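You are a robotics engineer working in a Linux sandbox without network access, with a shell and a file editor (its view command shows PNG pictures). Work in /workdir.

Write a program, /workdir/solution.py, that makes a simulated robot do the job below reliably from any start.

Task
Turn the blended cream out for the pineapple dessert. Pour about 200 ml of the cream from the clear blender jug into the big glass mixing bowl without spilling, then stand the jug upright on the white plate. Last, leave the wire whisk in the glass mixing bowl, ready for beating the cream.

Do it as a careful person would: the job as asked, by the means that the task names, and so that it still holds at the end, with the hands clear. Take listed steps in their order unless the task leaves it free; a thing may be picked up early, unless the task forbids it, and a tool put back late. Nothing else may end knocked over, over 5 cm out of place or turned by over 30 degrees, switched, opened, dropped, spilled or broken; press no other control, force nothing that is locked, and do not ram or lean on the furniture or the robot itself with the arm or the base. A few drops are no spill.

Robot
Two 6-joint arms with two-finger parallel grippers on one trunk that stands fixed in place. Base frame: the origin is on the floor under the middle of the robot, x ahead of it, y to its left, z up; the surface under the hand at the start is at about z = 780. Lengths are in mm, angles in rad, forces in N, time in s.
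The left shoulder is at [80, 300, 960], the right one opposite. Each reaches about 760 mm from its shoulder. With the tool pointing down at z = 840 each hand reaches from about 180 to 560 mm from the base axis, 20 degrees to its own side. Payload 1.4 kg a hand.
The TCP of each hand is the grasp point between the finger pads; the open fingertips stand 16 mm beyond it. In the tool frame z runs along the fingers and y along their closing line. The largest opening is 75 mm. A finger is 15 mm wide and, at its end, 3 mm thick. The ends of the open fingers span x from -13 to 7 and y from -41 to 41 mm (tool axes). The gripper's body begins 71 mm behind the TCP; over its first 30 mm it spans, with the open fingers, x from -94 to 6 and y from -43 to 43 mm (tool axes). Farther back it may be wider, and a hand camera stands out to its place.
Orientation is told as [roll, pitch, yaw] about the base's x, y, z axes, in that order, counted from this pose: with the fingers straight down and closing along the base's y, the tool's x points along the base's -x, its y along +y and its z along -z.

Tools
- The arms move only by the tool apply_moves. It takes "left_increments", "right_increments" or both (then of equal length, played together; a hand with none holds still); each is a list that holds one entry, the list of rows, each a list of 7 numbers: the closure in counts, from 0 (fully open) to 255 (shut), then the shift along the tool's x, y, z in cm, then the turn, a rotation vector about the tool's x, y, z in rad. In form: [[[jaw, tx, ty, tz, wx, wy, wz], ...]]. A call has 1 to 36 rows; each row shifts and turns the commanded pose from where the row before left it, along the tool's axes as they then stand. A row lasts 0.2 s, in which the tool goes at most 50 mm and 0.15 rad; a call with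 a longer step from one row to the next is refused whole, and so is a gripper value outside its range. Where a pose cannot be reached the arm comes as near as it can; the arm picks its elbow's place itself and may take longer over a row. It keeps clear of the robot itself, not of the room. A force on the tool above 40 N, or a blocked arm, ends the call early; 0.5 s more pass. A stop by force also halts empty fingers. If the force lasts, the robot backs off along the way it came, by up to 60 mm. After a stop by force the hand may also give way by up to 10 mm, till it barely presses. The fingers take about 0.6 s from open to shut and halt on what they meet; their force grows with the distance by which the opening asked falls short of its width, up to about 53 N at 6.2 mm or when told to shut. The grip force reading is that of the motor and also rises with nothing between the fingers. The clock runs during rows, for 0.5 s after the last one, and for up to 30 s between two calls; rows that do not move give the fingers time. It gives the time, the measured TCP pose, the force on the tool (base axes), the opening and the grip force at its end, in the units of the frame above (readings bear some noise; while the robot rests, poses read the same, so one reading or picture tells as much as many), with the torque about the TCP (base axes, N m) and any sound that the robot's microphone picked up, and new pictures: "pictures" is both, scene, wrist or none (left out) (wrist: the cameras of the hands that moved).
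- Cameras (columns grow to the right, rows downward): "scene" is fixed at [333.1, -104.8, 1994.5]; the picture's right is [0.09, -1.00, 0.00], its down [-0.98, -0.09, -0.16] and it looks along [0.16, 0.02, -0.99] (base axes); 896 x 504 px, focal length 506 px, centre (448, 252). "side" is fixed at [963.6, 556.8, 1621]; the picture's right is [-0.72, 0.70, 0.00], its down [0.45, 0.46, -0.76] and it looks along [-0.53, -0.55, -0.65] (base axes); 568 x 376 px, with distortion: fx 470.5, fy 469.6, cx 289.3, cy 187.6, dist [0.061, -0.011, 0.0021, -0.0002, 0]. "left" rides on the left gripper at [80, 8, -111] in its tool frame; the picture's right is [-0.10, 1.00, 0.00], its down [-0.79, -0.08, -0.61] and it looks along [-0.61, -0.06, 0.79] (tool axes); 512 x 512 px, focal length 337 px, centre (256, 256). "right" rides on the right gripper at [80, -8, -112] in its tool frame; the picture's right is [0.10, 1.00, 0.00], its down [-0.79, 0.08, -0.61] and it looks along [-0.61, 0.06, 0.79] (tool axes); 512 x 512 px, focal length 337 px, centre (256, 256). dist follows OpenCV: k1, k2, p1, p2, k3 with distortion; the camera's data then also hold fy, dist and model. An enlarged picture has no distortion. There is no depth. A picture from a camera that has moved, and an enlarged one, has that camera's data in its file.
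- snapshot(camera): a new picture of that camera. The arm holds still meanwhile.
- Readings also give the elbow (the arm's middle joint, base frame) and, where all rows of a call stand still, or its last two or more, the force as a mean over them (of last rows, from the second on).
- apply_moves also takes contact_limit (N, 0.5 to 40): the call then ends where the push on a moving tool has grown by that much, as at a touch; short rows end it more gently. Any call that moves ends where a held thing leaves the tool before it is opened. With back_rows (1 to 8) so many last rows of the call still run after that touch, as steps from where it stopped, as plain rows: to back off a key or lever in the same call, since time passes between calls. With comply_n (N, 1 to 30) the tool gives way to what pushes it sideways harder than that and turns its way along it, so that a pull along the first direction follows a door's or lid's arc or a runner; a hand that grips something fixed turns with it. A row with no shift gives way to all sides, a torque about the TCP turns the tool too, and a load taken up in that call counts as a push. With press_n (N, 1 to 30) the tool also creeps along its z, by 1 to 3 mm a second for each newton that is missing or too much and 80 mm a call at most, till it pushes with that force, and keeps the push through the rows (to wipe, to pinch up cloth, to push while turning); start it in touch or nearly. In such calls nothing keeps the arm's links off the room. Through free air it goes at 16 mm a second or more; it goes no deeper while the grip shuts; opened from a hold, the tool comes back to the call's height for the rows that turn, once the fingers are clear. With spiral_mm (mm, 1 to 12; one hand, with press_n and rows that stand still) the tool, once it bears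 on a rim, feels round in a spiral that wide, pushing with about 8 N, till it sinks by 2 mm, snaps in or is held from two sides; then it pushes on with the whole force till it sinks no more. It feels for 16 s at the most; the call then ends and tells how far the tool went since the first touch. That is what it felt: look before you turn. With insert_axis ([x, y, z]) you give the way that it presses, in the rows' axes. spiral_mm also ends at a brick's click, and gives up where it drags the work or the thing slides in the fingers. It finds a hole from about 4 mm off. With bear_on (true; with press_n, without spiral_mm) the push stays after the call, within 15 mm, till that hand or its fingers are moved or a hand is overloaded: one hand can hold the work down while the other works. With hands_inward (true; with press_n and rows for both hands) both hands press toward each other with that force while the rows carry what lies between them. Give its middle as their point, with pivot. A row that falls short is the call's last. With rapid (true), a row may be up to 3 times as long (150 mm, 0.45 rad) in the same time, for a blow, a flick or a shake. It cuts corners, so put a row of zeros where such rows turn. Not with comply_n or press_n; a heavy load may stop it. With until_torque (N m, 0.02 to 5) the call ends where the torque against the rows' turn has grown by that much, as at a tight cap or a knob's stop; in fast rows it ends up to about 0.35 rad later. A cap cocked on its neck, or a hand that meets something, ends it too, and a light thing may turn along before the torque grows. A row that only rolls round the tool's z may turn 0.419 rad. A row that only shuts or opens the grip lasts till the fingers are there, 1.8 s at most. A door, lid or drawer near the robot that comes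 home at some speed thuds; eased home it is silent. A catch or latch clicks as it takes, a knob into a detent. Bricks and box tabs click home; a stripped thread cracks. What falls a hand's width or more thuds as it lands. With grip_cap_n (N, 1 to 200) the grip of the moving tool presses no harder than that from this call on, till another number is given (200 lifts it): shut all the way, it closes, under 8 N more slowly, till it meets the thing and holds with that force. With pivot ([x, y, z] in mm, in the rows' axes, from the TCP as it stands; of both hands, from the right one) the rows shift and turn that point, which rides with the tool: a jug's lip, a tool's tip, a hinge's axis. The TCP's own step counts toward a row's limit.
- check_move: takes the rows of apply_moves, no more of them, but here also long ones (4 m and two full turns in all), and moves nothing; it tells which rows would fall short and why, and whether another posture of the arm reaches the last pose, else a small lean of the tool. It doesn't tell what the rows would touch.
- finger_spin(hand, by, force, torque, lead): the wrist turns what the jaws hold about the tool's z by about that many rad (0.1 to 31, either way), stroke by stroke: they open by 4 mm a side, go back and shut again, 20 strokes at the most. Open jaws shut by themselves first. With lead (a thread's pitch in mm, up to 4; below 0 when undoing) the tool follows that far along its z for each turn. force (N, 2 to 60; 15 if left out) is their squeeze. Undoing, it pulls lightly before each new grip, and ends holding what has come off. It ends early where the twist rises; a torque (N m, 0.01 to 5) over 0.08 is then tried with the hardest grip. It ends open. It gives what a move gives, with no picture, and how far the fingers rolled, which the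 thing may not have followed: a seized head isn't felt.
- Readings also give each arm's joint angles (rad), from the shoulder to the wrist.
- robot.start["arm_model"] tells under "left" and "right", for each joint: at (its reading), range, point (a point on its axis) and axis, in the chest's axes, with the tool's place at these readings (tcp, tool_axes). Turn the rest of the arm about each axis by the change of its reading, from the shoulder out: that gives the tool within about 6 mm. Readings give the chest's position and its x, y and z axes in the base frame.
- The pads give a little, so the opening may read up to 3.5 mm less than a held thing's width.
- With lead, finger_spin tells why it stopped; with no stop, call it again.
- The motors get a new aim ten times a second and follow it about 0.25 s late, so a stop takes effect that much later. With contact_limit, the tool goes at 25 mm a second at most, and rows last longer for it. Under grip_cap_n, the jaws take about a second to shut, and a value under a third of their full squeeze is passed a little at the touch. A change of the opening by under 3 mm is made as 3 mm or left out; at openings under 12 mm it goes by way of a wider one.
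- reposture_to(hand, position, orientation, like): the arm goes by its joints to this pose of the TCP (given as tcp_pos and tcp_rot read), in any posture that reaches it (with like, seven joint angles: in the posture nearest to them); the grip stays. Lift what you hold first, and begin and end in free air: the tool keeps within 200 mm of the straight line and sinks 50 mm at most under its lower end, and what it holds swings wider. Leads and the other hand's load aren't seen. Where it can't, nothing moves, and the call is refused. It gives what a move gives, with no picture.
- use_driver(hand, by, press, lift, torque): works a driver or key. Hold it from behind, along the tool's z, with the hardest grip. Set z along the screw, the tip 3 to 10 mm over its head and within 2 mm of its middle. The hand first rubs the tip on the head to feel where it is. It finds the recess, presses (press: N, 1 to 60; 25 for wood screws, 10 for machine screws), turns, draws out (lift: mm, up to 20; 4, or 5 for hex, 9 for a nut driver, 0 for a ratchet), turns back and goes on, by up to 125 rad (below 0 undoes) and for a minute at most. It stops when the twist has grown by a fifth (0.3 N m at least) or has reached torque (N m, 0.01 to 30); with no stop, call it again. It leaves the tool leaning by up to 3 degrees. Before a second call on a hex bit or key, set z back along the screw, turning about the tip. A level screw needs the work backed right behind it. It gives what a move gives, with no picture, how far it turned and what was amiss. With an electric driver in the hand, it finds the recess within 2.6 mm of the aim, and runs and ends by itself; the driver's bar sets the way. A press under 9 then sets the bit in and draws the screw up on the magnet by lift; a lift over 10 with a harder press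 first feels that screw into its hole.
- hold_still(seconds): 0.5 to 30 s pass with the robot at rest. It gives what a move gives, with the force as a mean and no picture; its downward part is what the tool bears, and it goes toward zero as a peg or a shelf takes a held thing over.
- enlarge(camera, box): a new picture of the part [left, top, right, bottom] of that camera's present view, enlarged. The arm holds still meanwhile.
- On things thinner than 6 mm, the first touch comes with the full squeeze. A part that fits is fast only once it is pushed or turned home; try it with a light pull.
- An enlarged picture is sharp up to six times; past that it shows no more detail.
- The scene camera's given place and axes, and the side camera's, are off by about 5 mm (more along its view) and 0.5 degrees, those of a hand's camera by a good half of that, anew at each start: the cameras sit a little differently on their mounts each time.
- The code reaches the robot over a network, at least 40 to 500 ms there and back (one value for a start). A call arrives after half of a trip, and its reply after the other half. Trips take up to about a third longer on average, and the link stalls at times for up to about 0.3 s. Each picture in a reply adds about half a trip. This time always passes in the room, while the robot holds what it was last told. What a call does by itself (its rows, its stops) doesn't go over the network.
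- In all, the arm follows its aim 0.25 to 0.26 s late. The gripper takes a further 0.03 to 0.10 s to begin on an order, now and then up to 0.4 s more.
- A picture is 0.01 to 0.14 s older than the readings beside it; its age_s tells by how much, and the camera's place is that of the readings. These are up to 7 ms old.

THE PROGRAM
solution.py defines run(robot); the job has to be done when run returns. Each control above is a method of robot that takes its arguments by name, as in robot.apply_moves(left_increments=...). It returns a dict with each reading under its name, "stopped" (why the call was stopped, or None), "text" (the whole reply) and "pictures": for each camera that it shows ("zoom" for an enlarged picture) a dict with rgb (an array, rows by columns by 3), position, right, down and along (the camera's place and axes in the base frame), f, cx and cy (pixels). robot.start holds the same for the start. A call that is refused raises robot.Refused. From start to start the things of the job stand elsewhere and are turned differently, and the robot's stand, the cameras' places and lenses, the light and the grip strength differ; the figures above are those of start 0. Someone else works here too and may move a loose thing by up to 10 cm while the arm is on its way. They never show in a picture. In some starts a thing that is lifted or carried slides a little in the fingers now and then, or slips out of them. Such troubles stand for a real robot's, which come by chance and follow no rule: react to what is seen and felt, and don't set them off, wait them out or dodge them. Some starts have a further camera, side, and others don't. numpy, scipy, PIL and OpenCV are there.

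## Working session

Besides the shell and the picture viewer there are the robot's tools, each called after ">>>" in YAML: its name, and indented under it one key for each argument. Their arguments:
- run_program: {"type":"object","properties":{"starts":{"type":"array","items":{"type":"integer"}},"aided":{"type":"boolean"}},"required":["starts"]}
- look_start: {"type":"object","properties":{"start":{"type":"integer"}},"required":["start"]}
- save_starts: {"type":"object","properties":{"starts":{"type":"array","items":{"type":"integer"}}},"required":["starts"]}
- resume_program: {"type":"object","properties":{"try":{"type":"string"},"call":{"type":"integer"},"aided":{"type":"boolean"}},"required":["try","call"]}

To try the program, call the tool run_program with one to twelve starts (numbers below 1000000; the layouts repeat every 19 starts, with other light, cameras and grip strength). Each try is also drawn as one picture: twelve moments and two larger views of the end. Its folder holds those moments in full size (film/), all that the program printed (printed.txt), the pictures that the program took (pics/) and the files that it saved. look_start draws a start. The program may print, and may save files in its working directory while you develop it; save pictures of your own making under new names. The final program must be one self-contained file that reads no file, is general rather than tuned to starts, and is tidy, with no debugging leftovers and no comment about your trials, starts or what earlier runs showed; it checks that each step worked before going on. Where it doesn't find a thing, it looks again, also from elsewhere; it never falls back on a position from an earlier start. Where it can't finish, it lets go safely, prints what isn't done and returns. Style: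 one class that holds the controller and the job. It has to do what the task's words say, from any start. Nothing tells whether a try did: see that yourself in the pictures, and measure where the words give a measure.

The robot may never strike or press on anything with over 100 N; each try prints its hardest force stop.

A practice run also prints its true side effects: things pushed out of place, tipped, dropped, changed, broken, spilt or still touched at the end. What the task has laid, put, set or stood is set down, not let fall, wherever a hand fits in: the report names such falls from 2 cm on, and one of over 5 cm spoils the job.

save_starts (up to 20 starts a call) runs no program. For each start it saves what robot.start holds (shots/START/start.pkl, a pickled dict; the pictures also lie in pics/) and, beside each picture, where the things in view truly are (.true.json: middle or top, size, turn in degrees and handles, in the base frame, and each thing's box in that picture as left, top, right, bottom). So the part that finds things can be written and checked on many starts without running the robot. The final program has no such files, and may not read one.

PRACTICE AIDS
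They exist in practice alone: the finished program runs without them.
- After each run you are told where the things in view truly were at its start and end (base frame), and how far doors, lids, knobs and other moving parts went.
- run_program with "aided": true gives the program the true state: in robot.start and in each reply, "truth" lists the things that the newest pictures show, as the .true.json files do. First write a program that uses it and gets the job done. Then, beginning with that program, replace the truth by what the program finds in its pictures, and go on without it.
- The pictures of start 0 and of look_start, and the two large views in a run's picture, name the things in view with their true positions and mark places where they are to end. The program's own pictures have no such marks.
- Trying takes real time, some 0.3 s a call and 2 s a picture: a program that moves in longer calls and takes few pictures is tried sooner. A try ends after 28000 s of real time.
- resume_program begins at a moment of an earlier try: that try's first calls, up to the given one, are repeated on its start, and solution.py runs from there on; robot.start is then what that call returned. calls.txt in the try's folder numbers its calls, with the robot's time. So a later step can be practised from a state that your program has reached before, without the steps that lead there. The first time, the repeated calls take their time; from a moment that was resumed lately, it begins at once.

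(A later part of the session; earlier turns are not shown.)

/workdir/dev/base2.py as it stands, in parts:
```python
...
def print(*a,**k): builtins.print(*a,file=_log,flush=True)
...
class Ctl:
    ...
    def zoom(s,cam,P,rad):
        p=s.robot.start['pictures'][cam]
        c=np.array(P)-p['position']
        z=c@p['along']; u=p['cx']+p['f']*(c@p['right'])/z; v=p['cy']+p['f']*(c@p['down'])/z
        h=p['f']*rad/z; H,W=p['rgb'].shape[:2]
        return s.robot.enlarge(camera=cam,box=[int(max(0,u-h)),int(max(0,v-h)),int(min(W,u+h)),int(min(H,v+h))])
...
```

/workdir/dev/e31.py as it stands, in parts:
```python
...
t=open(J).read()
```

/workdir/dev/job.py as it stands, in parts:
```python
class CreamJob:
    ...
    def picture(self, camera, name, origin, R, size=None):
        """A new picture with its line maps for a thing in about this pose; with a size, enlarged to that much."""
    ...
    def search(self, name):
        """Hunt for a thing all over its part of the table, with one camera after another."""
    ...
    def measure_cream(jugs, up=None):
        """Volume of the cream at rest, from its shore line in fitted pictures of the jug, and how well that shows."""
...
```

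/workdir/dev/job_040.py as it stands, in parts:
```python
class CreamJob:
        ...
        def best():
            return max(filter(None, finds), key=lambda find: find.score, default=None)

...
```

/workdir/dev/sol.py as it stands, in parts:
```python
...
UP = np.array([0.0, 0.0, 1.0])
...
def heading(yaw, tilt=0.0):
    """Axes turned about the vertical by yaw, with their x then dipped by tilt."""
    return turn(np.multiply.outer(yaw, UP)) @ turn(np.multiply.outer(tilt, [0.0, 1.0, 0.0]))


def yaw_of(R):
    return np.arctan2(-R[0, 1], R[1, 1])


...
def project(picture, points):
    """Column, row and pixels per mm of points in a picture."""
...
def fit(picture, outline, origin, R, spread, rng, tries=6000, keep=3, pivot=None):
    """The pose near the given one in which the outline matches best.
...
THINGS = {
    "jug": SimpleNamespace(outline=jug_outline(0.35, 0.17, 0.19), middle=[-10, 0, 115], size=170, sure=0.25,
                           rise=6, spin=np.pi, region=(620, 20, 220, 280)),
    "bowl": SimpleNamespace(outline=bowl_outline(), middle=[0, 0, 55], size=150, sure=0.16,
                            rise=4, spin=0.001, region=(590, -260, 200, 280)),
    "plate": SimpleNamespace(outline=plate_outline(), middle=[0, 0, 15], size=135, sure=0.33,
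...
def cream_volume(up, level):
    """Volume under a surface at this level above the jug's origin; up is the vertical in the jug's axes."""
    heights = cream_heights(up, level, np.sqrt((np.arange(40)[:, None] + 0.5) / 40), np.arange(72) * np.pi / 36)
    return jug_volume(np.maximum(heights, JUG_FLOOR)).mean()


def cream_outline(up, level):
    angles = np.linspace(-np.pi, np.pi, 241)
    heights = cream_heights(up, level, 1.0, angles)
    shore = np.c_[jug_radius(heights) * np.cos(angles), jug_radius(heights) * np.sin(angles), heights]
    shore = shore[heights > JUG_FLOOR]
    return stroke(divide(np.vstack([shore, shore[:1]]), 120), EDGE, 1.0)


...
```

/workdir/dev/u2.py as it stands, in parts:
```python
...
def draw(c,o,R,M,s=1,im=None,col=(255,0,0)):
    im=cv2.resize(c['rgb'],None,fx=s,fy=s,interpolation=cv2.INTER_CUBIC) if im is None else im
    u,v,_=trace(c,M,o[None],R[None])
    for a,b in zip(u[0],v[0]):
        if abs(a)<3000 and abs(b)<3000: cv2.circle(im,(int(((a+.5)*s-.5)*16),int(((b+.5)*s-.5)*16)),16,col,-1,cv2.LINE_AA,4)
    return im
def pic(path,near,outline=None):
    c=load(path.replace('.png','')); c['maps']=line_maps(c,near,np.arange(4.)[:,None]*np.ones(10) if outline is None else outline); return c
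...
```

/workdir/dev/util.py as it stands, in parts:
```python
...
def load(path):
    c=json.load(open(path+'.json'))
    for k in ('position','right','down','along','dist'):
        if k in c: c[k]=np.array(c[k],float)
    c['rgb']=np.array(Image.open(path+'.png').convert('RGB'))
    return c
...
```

View /tmp/ends.png

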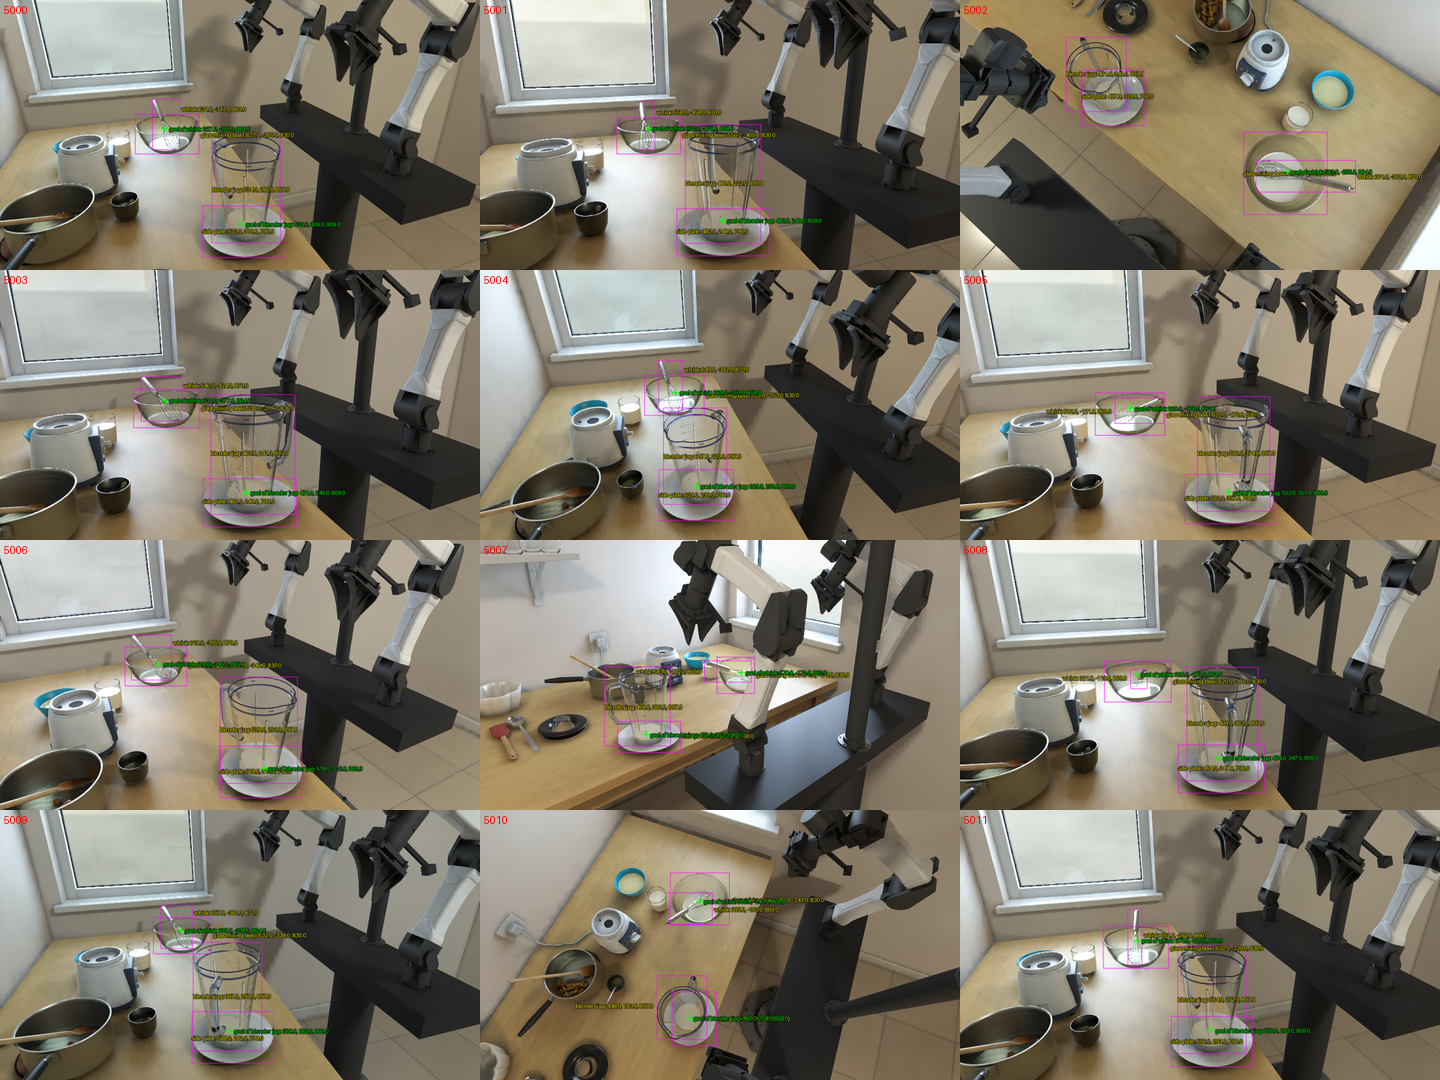

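```bash
cd /workdir/dev; cat pours.py | head -40; cat u2.py | head -40; cat ../runs/080_start5000/pics/276_zoom.json | head -c 700; echo; tail -30 ../runs/080_start5000/calls.txt | tr '\n' ';'
```

```text
exec(open('u2.py').read())
import re
for run in sys.argv[1:]:
  for d in sorted(glob.glob(f'/workdir/runs/{run}_*')):
    L=open(d+'/log.txt').read().split('\n'); out=[]; last=None
    for l in L:
        m=re.search(r'measure_standing -> ([\d.]+)',l)
        if m: out.append('U%.0f'%float(m[1]))
        m=re.search(r'fit jug f\d+ \(.* t([-\d.]+) s',l)
        if m and last is not None: last.append(float(m[1]))
        m=re.search(r'\] pour_to \S+ (\S+)',l)
        if m: last=[]
        m=re.search(r'pour_to -> (\S+)',l)
        if m: out.append('[%s ~%.0f'%(' '.join('%.1f'%t for t in last[-3:]),volume_kept(np.radians(last[-1])))); last=None
        m=re.search(r'measure_cream -> \(([\d.]+), ([\d.]+)',l)
        if m and out and out[-1][0]=='[' and out[-1][-1]!=']': out[-1]+=' W%.0f/%s]'%(float(m[1]),m[2])
    b=[float(x) for x in re.findall(r'fit bowl f\d{4} .*\) ([\d.]+) d',open(d+'/log.txt').read())]
    print(d.split('/')[-1],' '.join(out),'| bowl',b[:1],b[-2:],min(b or [0]))
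exec(open('/workdir/dev/sol.py').read())
from util import *
import glob,pickle,time,sys
np.set_printoptions(linewidth=200,suppress=True,precision=2)
NAMES=dict(jug='blender jug',bowl='glass mixing bowl',plate='side plate',whisk='whisk')
def truepose(i,name,T=None):
    t=(T or truth(i))[NAMES[name]]; y=np.radians(t['yaw'])
    if name=='jug': return np.array([*t['centre'][:2],780.])+heading(y)@[19.5,0,0],heading(y)
    if name=='whisk': return np.array([*t['centre'][:2],799.7]),heading(y,-.073)
    return np.array([*t['centre'][:2],780.]),np.eye(3)
def draw(c,o,R,M,s=1,im=None,col=(255,0,0)):
    im=cv2.resize(c['rgb'],None,fx=s,fy=s,interpolation=cv2.INTER_CUBIC) if im is None else im
    u,v,_=trace(c,M,o[None],R[None])
    for a,b in zip(u[0],v[0]):
        if abs(a)<3000 and abs(b)<3000: cv2.circle(im,(int(((a+.5)*s-.5)*16),int(((b+.5)*s-.5)*16)),16,col,-1,cv2.LINE_AA,4)
    return im
def pic(path,near,outline=None):
    c=load(path.replace('.png','')); c['maps']=line_maps(c,near,np.arange(4.)[:,None]*np.ones(10) if outline is None else outline); return c
def fp(o, R): return '(%.0f %.0f %.0f y%.1f t%.1f s%.1f)' % (*o, np.degrees(yaw_of(R)), np.degrees(tilt_of(R)), np.degrees(np.arcsin(R[2, 1])))
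rng=np.random.default_rng(0)
def runfits(run):
    """fits logged in a run, each with its picture path"""
    F=pickle.load(open(f'/workdir/runs/{run}/fits.pkl','rb')); P=[p for p in sorted(glob.glob(f'/workdir/runs/{run}/pics/*.png')) if not p.split('/')[-1].startswith('000')]
    return F,P
def fitpics(run):
    """(fit tuple, picture path) for each logged fit"""
    F,P=runfits(run); C=[json.load(open(p[:-4]+'.json')) for p in P]; out=[]; k=0
    for f in F:
        for j in range(k,len(P)):
            c=C[j]
            if np.allclose(c['position'],f[9]['position'],atol=.06 if c['f']<400 else 30) and abs(c['f']-f[9]['f'])<.1 and abs(c['cx']-f[9]['cx'])<.1 and abs(c['cy']-f[9]['cy'])<.1:
                out.append((f,P[j])); k=j+1; break
    return out
{"position": [646.5, 282.2, 1902.0], "right": [-0.933, 0.3598, 0.0], "down": [0.3405, 0.883, -0.3232], "along": [-0.1163, -0.3015, -0.9463], "f": 1495.0, "cx": 110.6, "cy": -287.3, "age_s": 0.03}
207 412.8 s enlarge;208 413.6 s enlarge;209 418.5 s apply_moves;210 419.7 s apply_moves;211 419.8 s snapshot;212 422.4 s apply_moves;213 422.5 s snapshot;214 424.7 s apply_moves;215 426.3 s apply_moves;216 428.8 s apply_moves;217 431.6 s apply_moves;218 434.7 s apply_moves;219 442.1 s apply_moves;220 442.2 s enlarge;221 442.9 s enlarge;222 447.6 s apply_moves;223 452.2 s apply_moves;224 453.2 s apply_moves;225 455.6 s apply_moves;226 456.7 s apply_moves;227 459.1 s apply_moves;228 460.5 s apply_moves;229 461.9 s apply_moves;230 463.3 s apply_moves;231 464.5 s apply_moves;232 468.3 s apply_moves;233 468.4 s enlarge;234 469.1 s enlarge;235 470.9 s enlarge;236 471.8 s enlarge;
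```

View /workdir/runs/080_start5011/film.png

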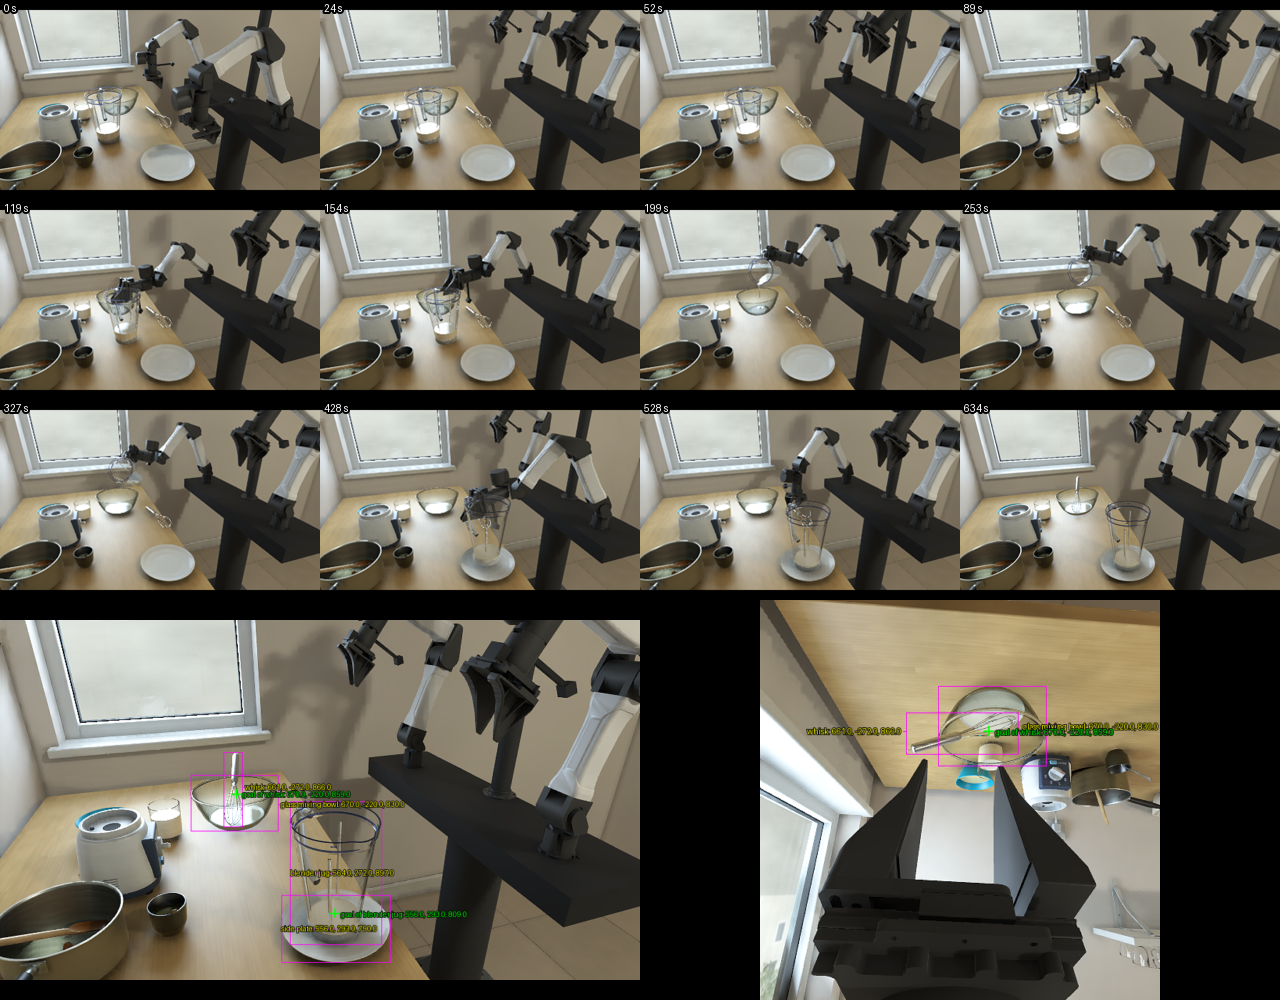

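```bash
cd /workdir/runs; python - <<'E'
import glob,re,itertools
for d in sorted(glob.glob('080_*')):
    L=[l.split() for l in open(d+'/calls.txt') if l.strip()]
    s=''.join({'apply_moves':'m','enlarge':'e','snapshot':'s','hold_still':'H'}.get(l[3],'?') for l in L)
    print(d[-4:],''.join(k+(str(n) if (n:=len(list(g)))>1 else '') for k,g in itertools.groupby(s)))
E
```

```text
5000 m4e4msme7msme5ms2em2s2eme4memsmsm17ememememem10e4memsmsm10em2e2meme2memememememeHmHe4meme4memeHmHe2mememem10e6memsmsm7emememe2mem10e6m2smsm6e2m11e4
5001 m4e4msme7msme5ms2em2s2eme4memsmsm7em2e2meme2memememememeHmHe4meme4mememeHmHe2m2eme4mem10e6m2smsm6e2m11e4
5002 m4e4msme7msme5ms2em2s2eme4memsmsm7eme2meme2memememememememeHmHe4meme4memememeHmHe2memememem10e6memsmsm10ememememe2mem10e4m2smsm6e2m11e4
5003 m4e4msme7msme5ms2em2s2eme4memsmsm16eme4meme4mememememememeHmHe4meme4mememeHmHe2meme4mem10e8m2smsm6e2m11e4
5004 m4e4msme7msme5ms2em2s2eme4memsmsm4ememememem2em10e4memsmsm7em2e2meme2memememememememeHmHe4meme4mememememememeHmHe2mememem10e6memsmsm10ememememe4mem10e8m2smsm3e2m2smsm6e2m11e4
5005 m4e4msme7msme5ms2em2s2eme4memsmsm16em2e4meme4mememememememeHmHe4meme4memememeHmHe2mem10e6memsmsm10emememe4mem10e6m2smsm6e2m11e4
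5006 m4e4msme7msme5ms2em2s2eme4memsmsm7em2e2meme2memememememeHmHe4meme4mememeHmHe2memememem10e6memsmsm7ememe2mem10e4m2smsm6e2m11e4
5007 m4e4msme7msme5ms2em2s2eme4memsmsm10eme4meme4memememememeHmHe4memememe4mememeHmHe2mememe4mem10e8m2smsm6e3m11e4
5008 m4e4msme7msme5ms2em2s2eme4memsmsm4emememememem10e4memsmsm7eme7meme4memememememeHmHe4meme4mememeHmHe2meme4mem10e8m2smsm13e3msememsmem2smsm6e6m11e4
5009 m4e4msme7msme5ms2em2s2eme4memsmsm7eme2meme4mememememememeHmHe4meme4mememeHmHe2memememem10e6memsmsm11ememe4mem10e6m2smsm6e2m11e4
5010 m4e4msme7msme5ms2em2s2eme4memsmsm20em2e2meme2memememememeHmHe4meme4mememememeHmHe2mememe4mem10e8m2sm2e4m2smsm6e2m12emsmem2smsm6e4m11e4
5011 m4e4msme7msme5ms2em2s2eme4memsmsm7emem10e4memsmsm7em2e2meme4memememememememeHmHe4meme4memememeHmHe4meme4mememeHmHe2mem10e6memsmsm13ememememe2mem10e4m2smsm13e3msememsmem2smsm13e3msememsmem2smsm6e4m11e4
```

```bash
cd /workdir/dev; cat > z1.py <<'E'
exec(open('u2.py').read()); exec(open('job.py').read())
START={5000:(618,-21,-1),5001:(624,-20,76),5002:(638,4,-79),5003:(590,-31,-66),5004:(649,1,-175),5005:(671,76,-19),5006:(676,-22,100),5007:(609,102,-100),5008:(680,70,175),5009:(644,4,-48),5010:(654,23,95),5011:(751,30,95)}
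END={5000:(534,286,112),5001:(480,222,85),5002:(461,345,-116),5003:(460,241,11),5004:(607,220,41),5005:(502,374,-103),5006:(528,292,115),5007:(468,382,-104),5008:(499,363,-101),5009:(607,297,-119),5010:(448,183,96),5011:(564,272,108)}
M=THINGS['jug'].outline
def pose(t,z):
    R=heading(np.radians(t[2])); return np.array([t[0],t[1],z])+R@[19.5,0,0],R
def jugs(paths,o,R,limit):
    out=[]
    for p in paths:
        c=json.load(open(p[:-4]+'.json'))
        if 'zoom' not in p: continue
        c={k:np.array(v) if isinstance(v,list) else v for k,v in c.items()}
        u,v,s=project(c,o+[0,0,115]); h,w=cv2.imread(p).shape[:2]
        if abs(u-w/2)>w*.22 or abs(v-h/2)>h*.22 or not 120<w/2/s<230: continue
        P=pic(p,o+[0,0,115],M); f=fit(P,M,o,R,[15,15,12,.05,.05,.06] if P['position'][2]<1450 else [12,12,8,.01,.01,.05],rng,12000)
        if f.score>.22: out.append((p.split('/')[-1][:3],f))
        if len(out)>=limit: break
    return out
for s in map(int,sys.argv[1:]):
    P=sorted(p for p in glob.glob(f'/workdir/runs/080_start{s}/pics/*.png') if '/000_' not in p)
    a=jugs(P[:45],*pose(START[s],780.),6); b=jugs(P[::-1][:40],*pose(END[s],787.),3)
    va=CreamJob.measure_cream([f for _,f in a],UP); vb=CreamJob.measure_cream([f for _,f in b],UP)
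    print(s,'before',va[0],[(n,CreamJob.measure_cream([f],UP)[0]) for n,f in a],'after',vb[0],'%.2f'%(vb[1]/len(b)),[(n,CreamJob.measure_cream([f],UP)[0]) for n,f in b],'POURED',va[0]-vb[0],flush=True)
E
(python z1.py 5000 5001 5002 5003 5004 5005 > /tmp/z1 2>&1 & python z1.py 5006 5007 5008 5009 5010 5011 > /tmp/z2 2>&1; wait); cat /tmp/z1 /tmp/z2
```

```text
5000 before 261.0 [('017', 273.0), ('037', 250.0), ('044', 256.0)] after 54.0 0.44 [('276', 64.0), ('244', 61.0), ('242', 51.0)] POURED 207.0
5001 before 255.0 [('038', 253.0), ('045', 258.0)] after 42.0 0.17 [('186', 42.0), ('150', 42.0), ('134', 44.0)] POURED 213.0
5002 before 258.0 [('038', 256.0), ('045', 258.0)] after 75.0 0.21 [('236', 75.0), ('203', 73.0), ('187', 81.0)] POURED 183.0
5003 before 251.0 [('018', 239.0), ('038', 249.0), ('045', 253.0)] after 49.0 0.22 [('204', 49.0), ('168', 79.0), ('166', 68.0)] POURED 202.0
5004 before 279.0 [('037', 277.0), ('044', 280.0)] after 52.0 0.46 [('295', 54.0), ('252', 50.0), ('250', 53.0)] POURED 227.0
5005 before 299.0 [('017', 301.0), ('037', 295.0), ('043', 300.0)] after 94.0 0.39 [('243', 95.0), ('210', 87.0), ('208', 95.0)] POURED 205.0
5006 before 282.0 [('039', 283.0), ('046', 280.0)] after 103.0 0.19 [('224', 103.0), ('191', 103.0)] POURED 179.0
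5007 before 256.0 [('037', 253.0), ('044', 259.0)] after 64.0 0.54 [('200', 63.0), ('163', 64.0), ('161', 64.0)] POURED 192.0
5008 before 258.0 [('017', 257.0), ('037', 258.0), ('044', 258.0)] after 54.0 0.38 [('268', 55.0), ('196', 54.0), ('194', 39.0)] POURED 204.0
5009 before 277.0 [('037', 276.0), ('044', 277.0)] after 115.0 0.30 [('233', 116.0), ('200', 114.0), ('198', 115.0)] POURED 162.0
5010 before 275.0 [('038', 274.0), ('045', 277.0)] after 17.0 0.12 [('254', 20.0), ('173', 17.0), ('171', 15.0)] POURED 258.0
5011 before 260.0 [('038', 260.0), ('045', 260.0)] after 40.0 0.18 [('356', 61.0), ('258', 43.0)] POURED 220.0
```

```bash
cd /workdir/dev; cat > z2.py <<'E'
exec(open('z1.py').read().split('for s in map')[0])
tiles=[]
for s,n,own in ((5009,'233',277-198),(5009,'198',277-198),(5010,'254',275-205),(5010,'173',275-205)):
    p=f'/workdir/runs/080_start{s}/pics/{n}_zoom.png'; (_,f),=jugs([p],*pose(END[s],787.),1)
    im=cv2.resize(f.picture['rgb'],None,fx=2,fy=2,interpolation=cv2.INTER_CUBIC); raw=im.copy()
    v=CreamJob.measure_cream([f],UP)[0]
    for vol,col in ((own,(255,0,0)),(v,(0,0,255))):
        lv=np.interp(vol,[cream_volume(UP,l) for l in np.arange(19,80.)],np.arange(19,80.))
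        draw(f.picture,f.origin,f.R,cream_outline(UP,lv)[::3],2,im,col)
    u,w,sc=project(f.picture,f.origin+[0,0,30]); r=int(2*75*sc); u,w=int(2*u),int(2*w)
    tiles.append(np.vstack([cv2.resize(x[max(w-r,0):w+r,max(u-r,0):u+r],(360,360),interpolation=cv2.INTER_CUBIC) for x in (raw,im)]))
cv2.imwrite('/tmp/a.png',np.hstack(tiles)[...,::-1])
E
python z2.py
```

```text
(no output)
```

View /tmp/a.png

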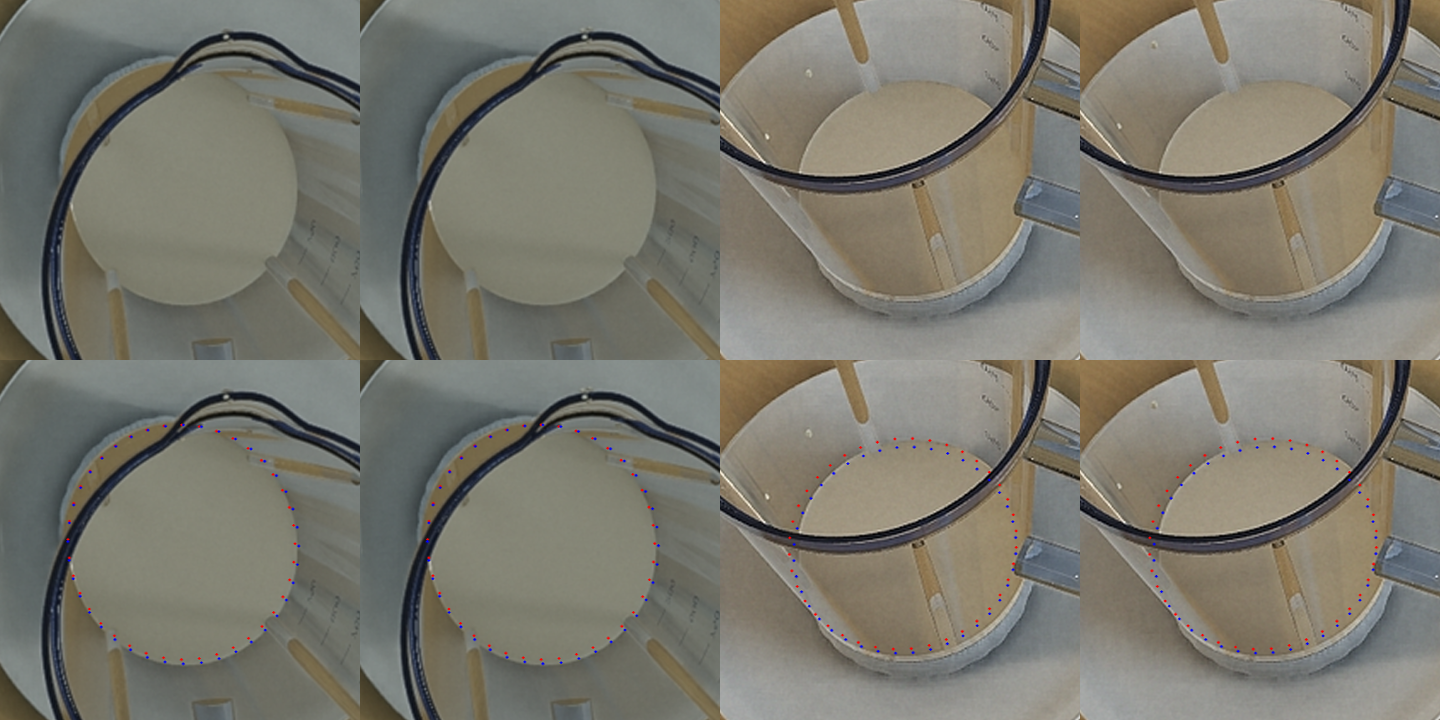

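```bash
cd /workdir/dev; cat > z3.py <<'E'
exec(open('u2.py').read()); exec(open('job.py').read())
import re
B={5000:(627,-265),5001:(550,-405),5002:(583,-256),5003:(530,-377),5004:(629,-253),5005:(620,-170),5006:(608,-345),5007:(570,-170),5008:(620,-170),5009:(632,-338),5010:(585,-241),5011:(670,-220)}
M=THINGS['bowl'].outline
def pool(P,f):
    g=cv2.GaussianBlur(np.log(P['rgb'].astype(np.float32)+15)[...,2],(0,0),.7)
    a=np.linspace(0,2*np.pi,180,endpoint=False); best=(-1,)
    rs=np.arange(62,90,.1)
    from scipy.ndimage import map_coordinates
    def ring(r,z,dx,dy):
        pts=f.origin+np.stack([r[:,None]*np.cos(a)+dx,r[:,None]*np.sin(a)+dy,z[:,None]+0*a],-1)
        u,v,_=project(P,pts); return map_coordinates(g,[v,u],order=1,mode='nearest')
    z=20+(rs-75)*1.0
    for dx in np.arange(-4,4.1,.8):
      for dy in np.arange(-4,4.1,.8):
        s=np.tanh((ring(rs-1,z,dx,dy)-ring(rs+1,z,dx,dy))/.15).mean(1)
        if s.max()>best[0]: best=(s.max(),rs[s.argmax()],dx,dy)
    return best
for d in sys.argv[1:]:
    d='/workdir/runs/'+d; s=int(d[-4:])
    if s in B: o=np.array([*B[s],780.]); known=''
    else:
        F=pickle.load(open(d+'/fits.pkl','rb')); o=np.r_[[f for f in F if f[1]=='bowl'][-1][5][:2],780.]
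        known=re.search(r'poured (\d+)\.',open(d+'/printed.txt').read())[1]
    P=sorted(p for p in glob.glob(d+'/pics/*zoom.png')); out=[]
    for p in P[::-1][:70]:
        c={k:np.array(v) if isinstance(v,list) else v for k,v in json.load(open(p[:-4]+'.json')).items()}
        u,v,sc=project(c,o+[0,0,55]); h,w=cv2.imread(p).shape[:2]
        if abs(u-w/2)>w*.15 or abs(v-h/2)>h*.15 or not 135<w/2/sc<165: continue
        Q=pic(p,o+[0,0,55],M); f=fit(Q,M,o,np.eye(3),[14,14,12,.008,.008,.001],rng,8000)
        if f.score<.16: continue
        b=pool(Q,f); out.append((b[0],b[1],p.split('/')[-1][:3],-c['along'][2]))
        if len(out)>=4: break
    print(d[-13:],known,' '.join('%s:r%.1f(%.2f,steep%.2f)'%(n,r,q,st) for q,r,n,st in out),flush=True)
E
(python z3.py $(cd ../runs; ls -d 080_*) > /tmp/z1 2>&1 & python z3.py $(cd ../runs; ls -d 079_*) > /tmp/z2 2>&1; wait); cat /tmp/z1 /tmp/z2
```

```text
080_start5000  
080_start5001  
080_start5002  
080_start5003  
080_start5004  
080_start5005  
080_start5006  
080_start5007  
080_start5008  
080_start5009  
080_start5010  
080_start5011  
079_start4001 212 
079_start4011 200 
079_start4015 198 
079_start4024 202 
079_start4028 211 
079_start4029 201 
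079_start4030 198 
079_start4031 200 
079_start4032 208 
079_start4033 214 
079_start4034 206 
079_start4049 205 
```

```bash
cd /workdir/dev; python - <<'E'
exec(open('u2.py').read())
o=np.array([632,-338,780.])
for p in sorted(glob.glob('/workdir/runs/080_start5009/pics/*zoom.png'))[-20:]:
    c={k:np.array(v) if isinstance(v,list) else v for k,v in json.load(open(p[:-4]+'.json')).items()}
    u,v,sc=project(c,o+[0,0,55]); h,w=cv2.imread(p).shape[:2]
    print(p[-12:],w,h,round(u),round(v),round(w/2/sc),round(h/2/sc))
E
```

```text
157_zoom.png 568 377 -2 -107 280 186
175_zoom.png 896 504 292 145 423 238
177_zoom.png 896 504 302 198 434 244
180_zoom.png 896 504 306 75 569 320
181_zoom.png 568 377 -244 -493 206 137
182_zoom.png 568 377 -128 -340 266 176
183_zoom.png 568 377 -244 -493 206 137
185_zoom.png 896 504 302 30 557 313
197_zoom.png 568 377 -116 -334 285 189
198_zoom.png 568 377 -244 -493 206 137
199_zoom.png 568 377 -128 -340 266 176
200_zoom.png 568 377 -244 -493 206 137
201_zoom.png 568 377 288 189 226 150
202_zoom.png 568 377 -25 33 284 188
216_zoom.png 568 377 288 189 226 150
217_zoom.png 568 377 368 274 345 229
230_zoom.png 568 377 288 189 226 150
231_zoom.png 568 377 292 196 293 194
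232_zoom.png 568 377 -108 -340 283 188
233_zoom.png 568 377 -246 -493 206 137
```

```bash
cd /workdir/dev; sed -i 's|not 135<w/2/sc<165|not 120<h/2/sc<165|' z3.py; (python z3.py $(cd ../runs; ls -d 080_*) > /tmp/z1 2>&1 & python z3.py $(cd ../runs; ls -d 079_*) > /tmp/z2 2>&1; wait); cat /tmp/z1 /tmp/z2
```

```text
080_start5000  273:r77.4(0.79,steep0.95) 259:r75.4(0.85,steep0.95) 245:r75.5(0.89,steep0.95) 201:r75.4(0.89,steep0.95)
080_start5001  183:r77.8(0.97,steep0.96) 169:r76.1(0.97,steep0.96) 153:r76.3(1.00,steep0.96) 151:r76.3(1.00,steep0.96)
080_start5002  233:r77.2(0.95,steep0.97) 218:r76.1(0.95,steep0.97) 204:r76.3(1.00,steep0.97) 155:r76.2(1.00,steep0.97)
080_start5003  201:r77.5(0.92,steep1.00) 186:r75.9(0.94,steep1.00) 171:r76.2(0.97,steep1.00) 169:r75.7(0.97,steep1.00)
080_start5004  292:r78.1(0.76,steep0.97) 278:r76.6(0.87,steep0.97) 264:r76.4(0.89,steep0.97) 253:r76.5(0.90,steep0.97)
080_start5005  240:r77.7(0.72,steep0.95) 226:r75.9(0.71,steep0.95) 211:r76.1(0.88,steep0.95) 161:r76.1(0.88,steep0.95)
080_start5006  221:r77.3(0.94,steep1.00) 207:r76.0(0.86,steep1.00) 192:r75.9(0.97,steep1.00) 151:r75.9(0.97,steep1.00)
080_start5007  197:r77.5(0.76,steep0.97) 181:r75.5(0.57,steep0.97) 167:r75.6(0.91,steep0.97) 164:r75.5(0.92,steep0.97)
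080_start5008  265:r77.7(0.75,steep0.96) 246:r76.4(0.96,steep0.32) 229:r75.4(0.89,steep0.96) 221:r75.7(0.88,steep0.96)
080_start5009  230:r77.5(0.94,steep0.99) 216:r76.1(0.93,steep0.99) 201:r75.8(0.97,steep0.99) 152:r76.0(0.97,steep0.99)
080_start5010  251:r78.5(0.98,steep0.94) 236:r76.6(0.91,steep0.94) 234:r76.8(0.90,steep0.94) 217:r76.3(0.99,steep0.94)
080_start5011  353:r77.6(0.95,steep0.97) 339:r76.3(0.68,steep0.97) 337:r75.9(0.68,steep0.97) 320:r76.7(0.99,steep0.97)
079_start4001 212 237:r78.0(0.83,steep0.97) 218:r79.0(0.53,steep0.37) 204:r76.3(0.93,steep0.97) 202:r76.1(0.93,steep0.97)
079_start4011 200 358:r78.0(0.93,steep0.94) 344:r75.9(0.93,steep0.94) 326:r76.0(0.96,steep0.94) 319:r75.9(0.95,steep0.94)
079_start4015 198 187:r77.4(0.94,steep0.99) 173:r75.8(0.93,steep0.99) 158:r75.5(0.97,steep0.99) 156:r75.9(0.97,steep0.99)
079_start4024 202 401:r75.5(0.90,steep0.98) 388:r75.7(0.83,steep0.98) 371:r75.9(0.92,steep0.98) 364:r75.5(0.92,steep0.98)
079_start4028 211 186:r77.9(0.95,steep0.99) 172:r76.1(0.90,steep0.99) 157:r75.9(0.98,steep0.99) 154:r75.8(0.98,steep0.99)
079_start4029 201 197:r77.2(0.93,steep0.99) 181:r75.8(0.86,steep0.99) 167:r75.5(0.96,steep0.99) 164:r75.9(0.96,steep0.99)
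079_start4030 198 215:r77.3(0.90,steep0.98) 201:r75.6(0.91,steep0.98) 186:r75.3(0.95,steep0.98) 184:r75.6(0.95,steep0.98)
079_start4031 200 327:r78.1(0.92,steep0.96) 313:r76.3(0.89,steep0.96) 296:r76.4(0.95,steep0.96) 289:r76.3(0.95,steep0.96)
079_start4032 208 205:r77.9(0.97,steep0.99) 191:r76.0(0.95,steep0.99) 175:r76.7(0.99,steep0.99) 163:r76.0(0.99,steep0.99)
079_start4033 214 215:r77.9(0.96,steep0.99) 201:r76.1(0.91,steep0.99) 185:r76.2(0.99,steep0.99) 173:r76.2(0.99,steep0.99)
079_start4034 206 188:r77.9(0.96,steep0.97) 174:r76.2(0.87,steep0.97) 158:r76.4(1.00,steep0.97) 156:r76.2(1.00,steep0.97)
079_start4049 205 227:r78.1(0.96,steep0.97) 212:r76.5(0.61,steep0.29) 198:r76.1(0.99,steep0.97) 195:r76.0(0.99,steep0.97)
```

```bash
cd /workdir/dev; cat > z4.py <<'E'
exec(open('u2.py').read()); exec(open('job.py').read())
M=THINGS['whisk'].outline
W={5004:(445,-45,83),5008:(460,20,-90),5010:(401,-120,-92),5011:(488,-55,99)}
for s,(x,y,yaw) in W.items():
    o=np.array([x,y,799.7]); out=[]
    for p in sorted(glob.glob(f'/workdir/runs/080_start{s}/pics/*zoom.png'))[-45:]:
        c={k:np.array(v) if isinstance(v,list) else v for k,v in json.load(open(p[:-4]+'.json')).items()}
        u,v,sc=project(c,o); h,w=cv2.imread(p).shape[:2]
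        if abs(u-w/2)/sc>150 or abs(v-h/2)/sc>150 or not 170<h/2/sc<215: continue
        f=fit(pic(p,o,M),M,o,heading(np.radians(yaw),-.073),[130,130,2,.008,.008,np.pi],rng,40000,5)
        if f.score>.33: out.append('%s:(%.0f %.0f y%.0f)'%(p.split('/')[-1][:3],*f.origin[:2],np.degrees(yaw_of(f.R))))
    print(s,*out,flush=True)
E
python z4.py; cd ../runs; for s in 5008 5011; do echo $s; awk '{d=$2-t; t=$2; printf "%s%s:%.1f ", $1, substr($4,1,1), d}' 080_start$s/calls.txt | tr ' ' '\n' | tail -n $([ $s = 5008 ] && echo 62 || echo 94) | head -n $([ $s = 5008 ] && echo 20 || echo 52) | tr '\n' ' '; echo; done
```

```text
5004 180:(446 -44 y83) 182:(445 -45 y83) 184:(445 -44 y82) 196:(450 -45 y83) 202:(450 -41 y84) 204:(449 -40 y84) 221:(444 -47 y82) 223:(445 -44 y83) 254:(450 -42 y83) 265:(484 -98 y82)
5008 201:(448 23 y-89) 233:(441 13 y-89)
5010 178:(401 -127 y-92) 185:(438 -53 y-91) 188:(433 -43 y-91) 221:(477 -60 y-118)
5011 211:(488 -56 y100) 260:(487 -50 y99) 292:(479 -67 y99) 324:(480 -78 y99)
5008
169a:4.6 170a:1.2 171s:0.1 172a:2.5 173s:0.0 174a:2.2 175a:1.6 176a:2.3 177a:2.3 178a:1.0 179a:2.3 180a:1.0 181a:2.4 182a:1.4 183a:1.4 184a:1.4 185a:1.2 186a:4.3 187e:0.1 188e:0.6 
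5011
218e:0.2 219e:0.9 220e:0.7 221e:0.8 222a:5.7 223a:1.3 224s:0.2 225a:2.7 226s:0.2 227a:2.3 228a:1.7 229a:2.7 230a:3.0 231a:1.1 232a:2.5 233a:1.1 234a:2.5 235a:1.5 236a:1.5 237a:1.5 238a:1.3 239a:4.7 240e:0.2 241e:0.8 242e:2.0 243a:3.2 244s:0.2 245e:0.3 246a:3.5 247e:0.1 248a:3.2 249s:0.2 250a:4.7 251e:0.2 252a:5.8 253a:1.3 254s:0.1 255a:2.8 256s:0.2 257a:2.4 258a:1.7 259a:2.5 260a:3.0 261a:1.0 262a:2.5 263a:1.1 264a:2.5 265a:1.5 266a:1.5 267a:1.5 268a:1.3 269a:4.8 
```

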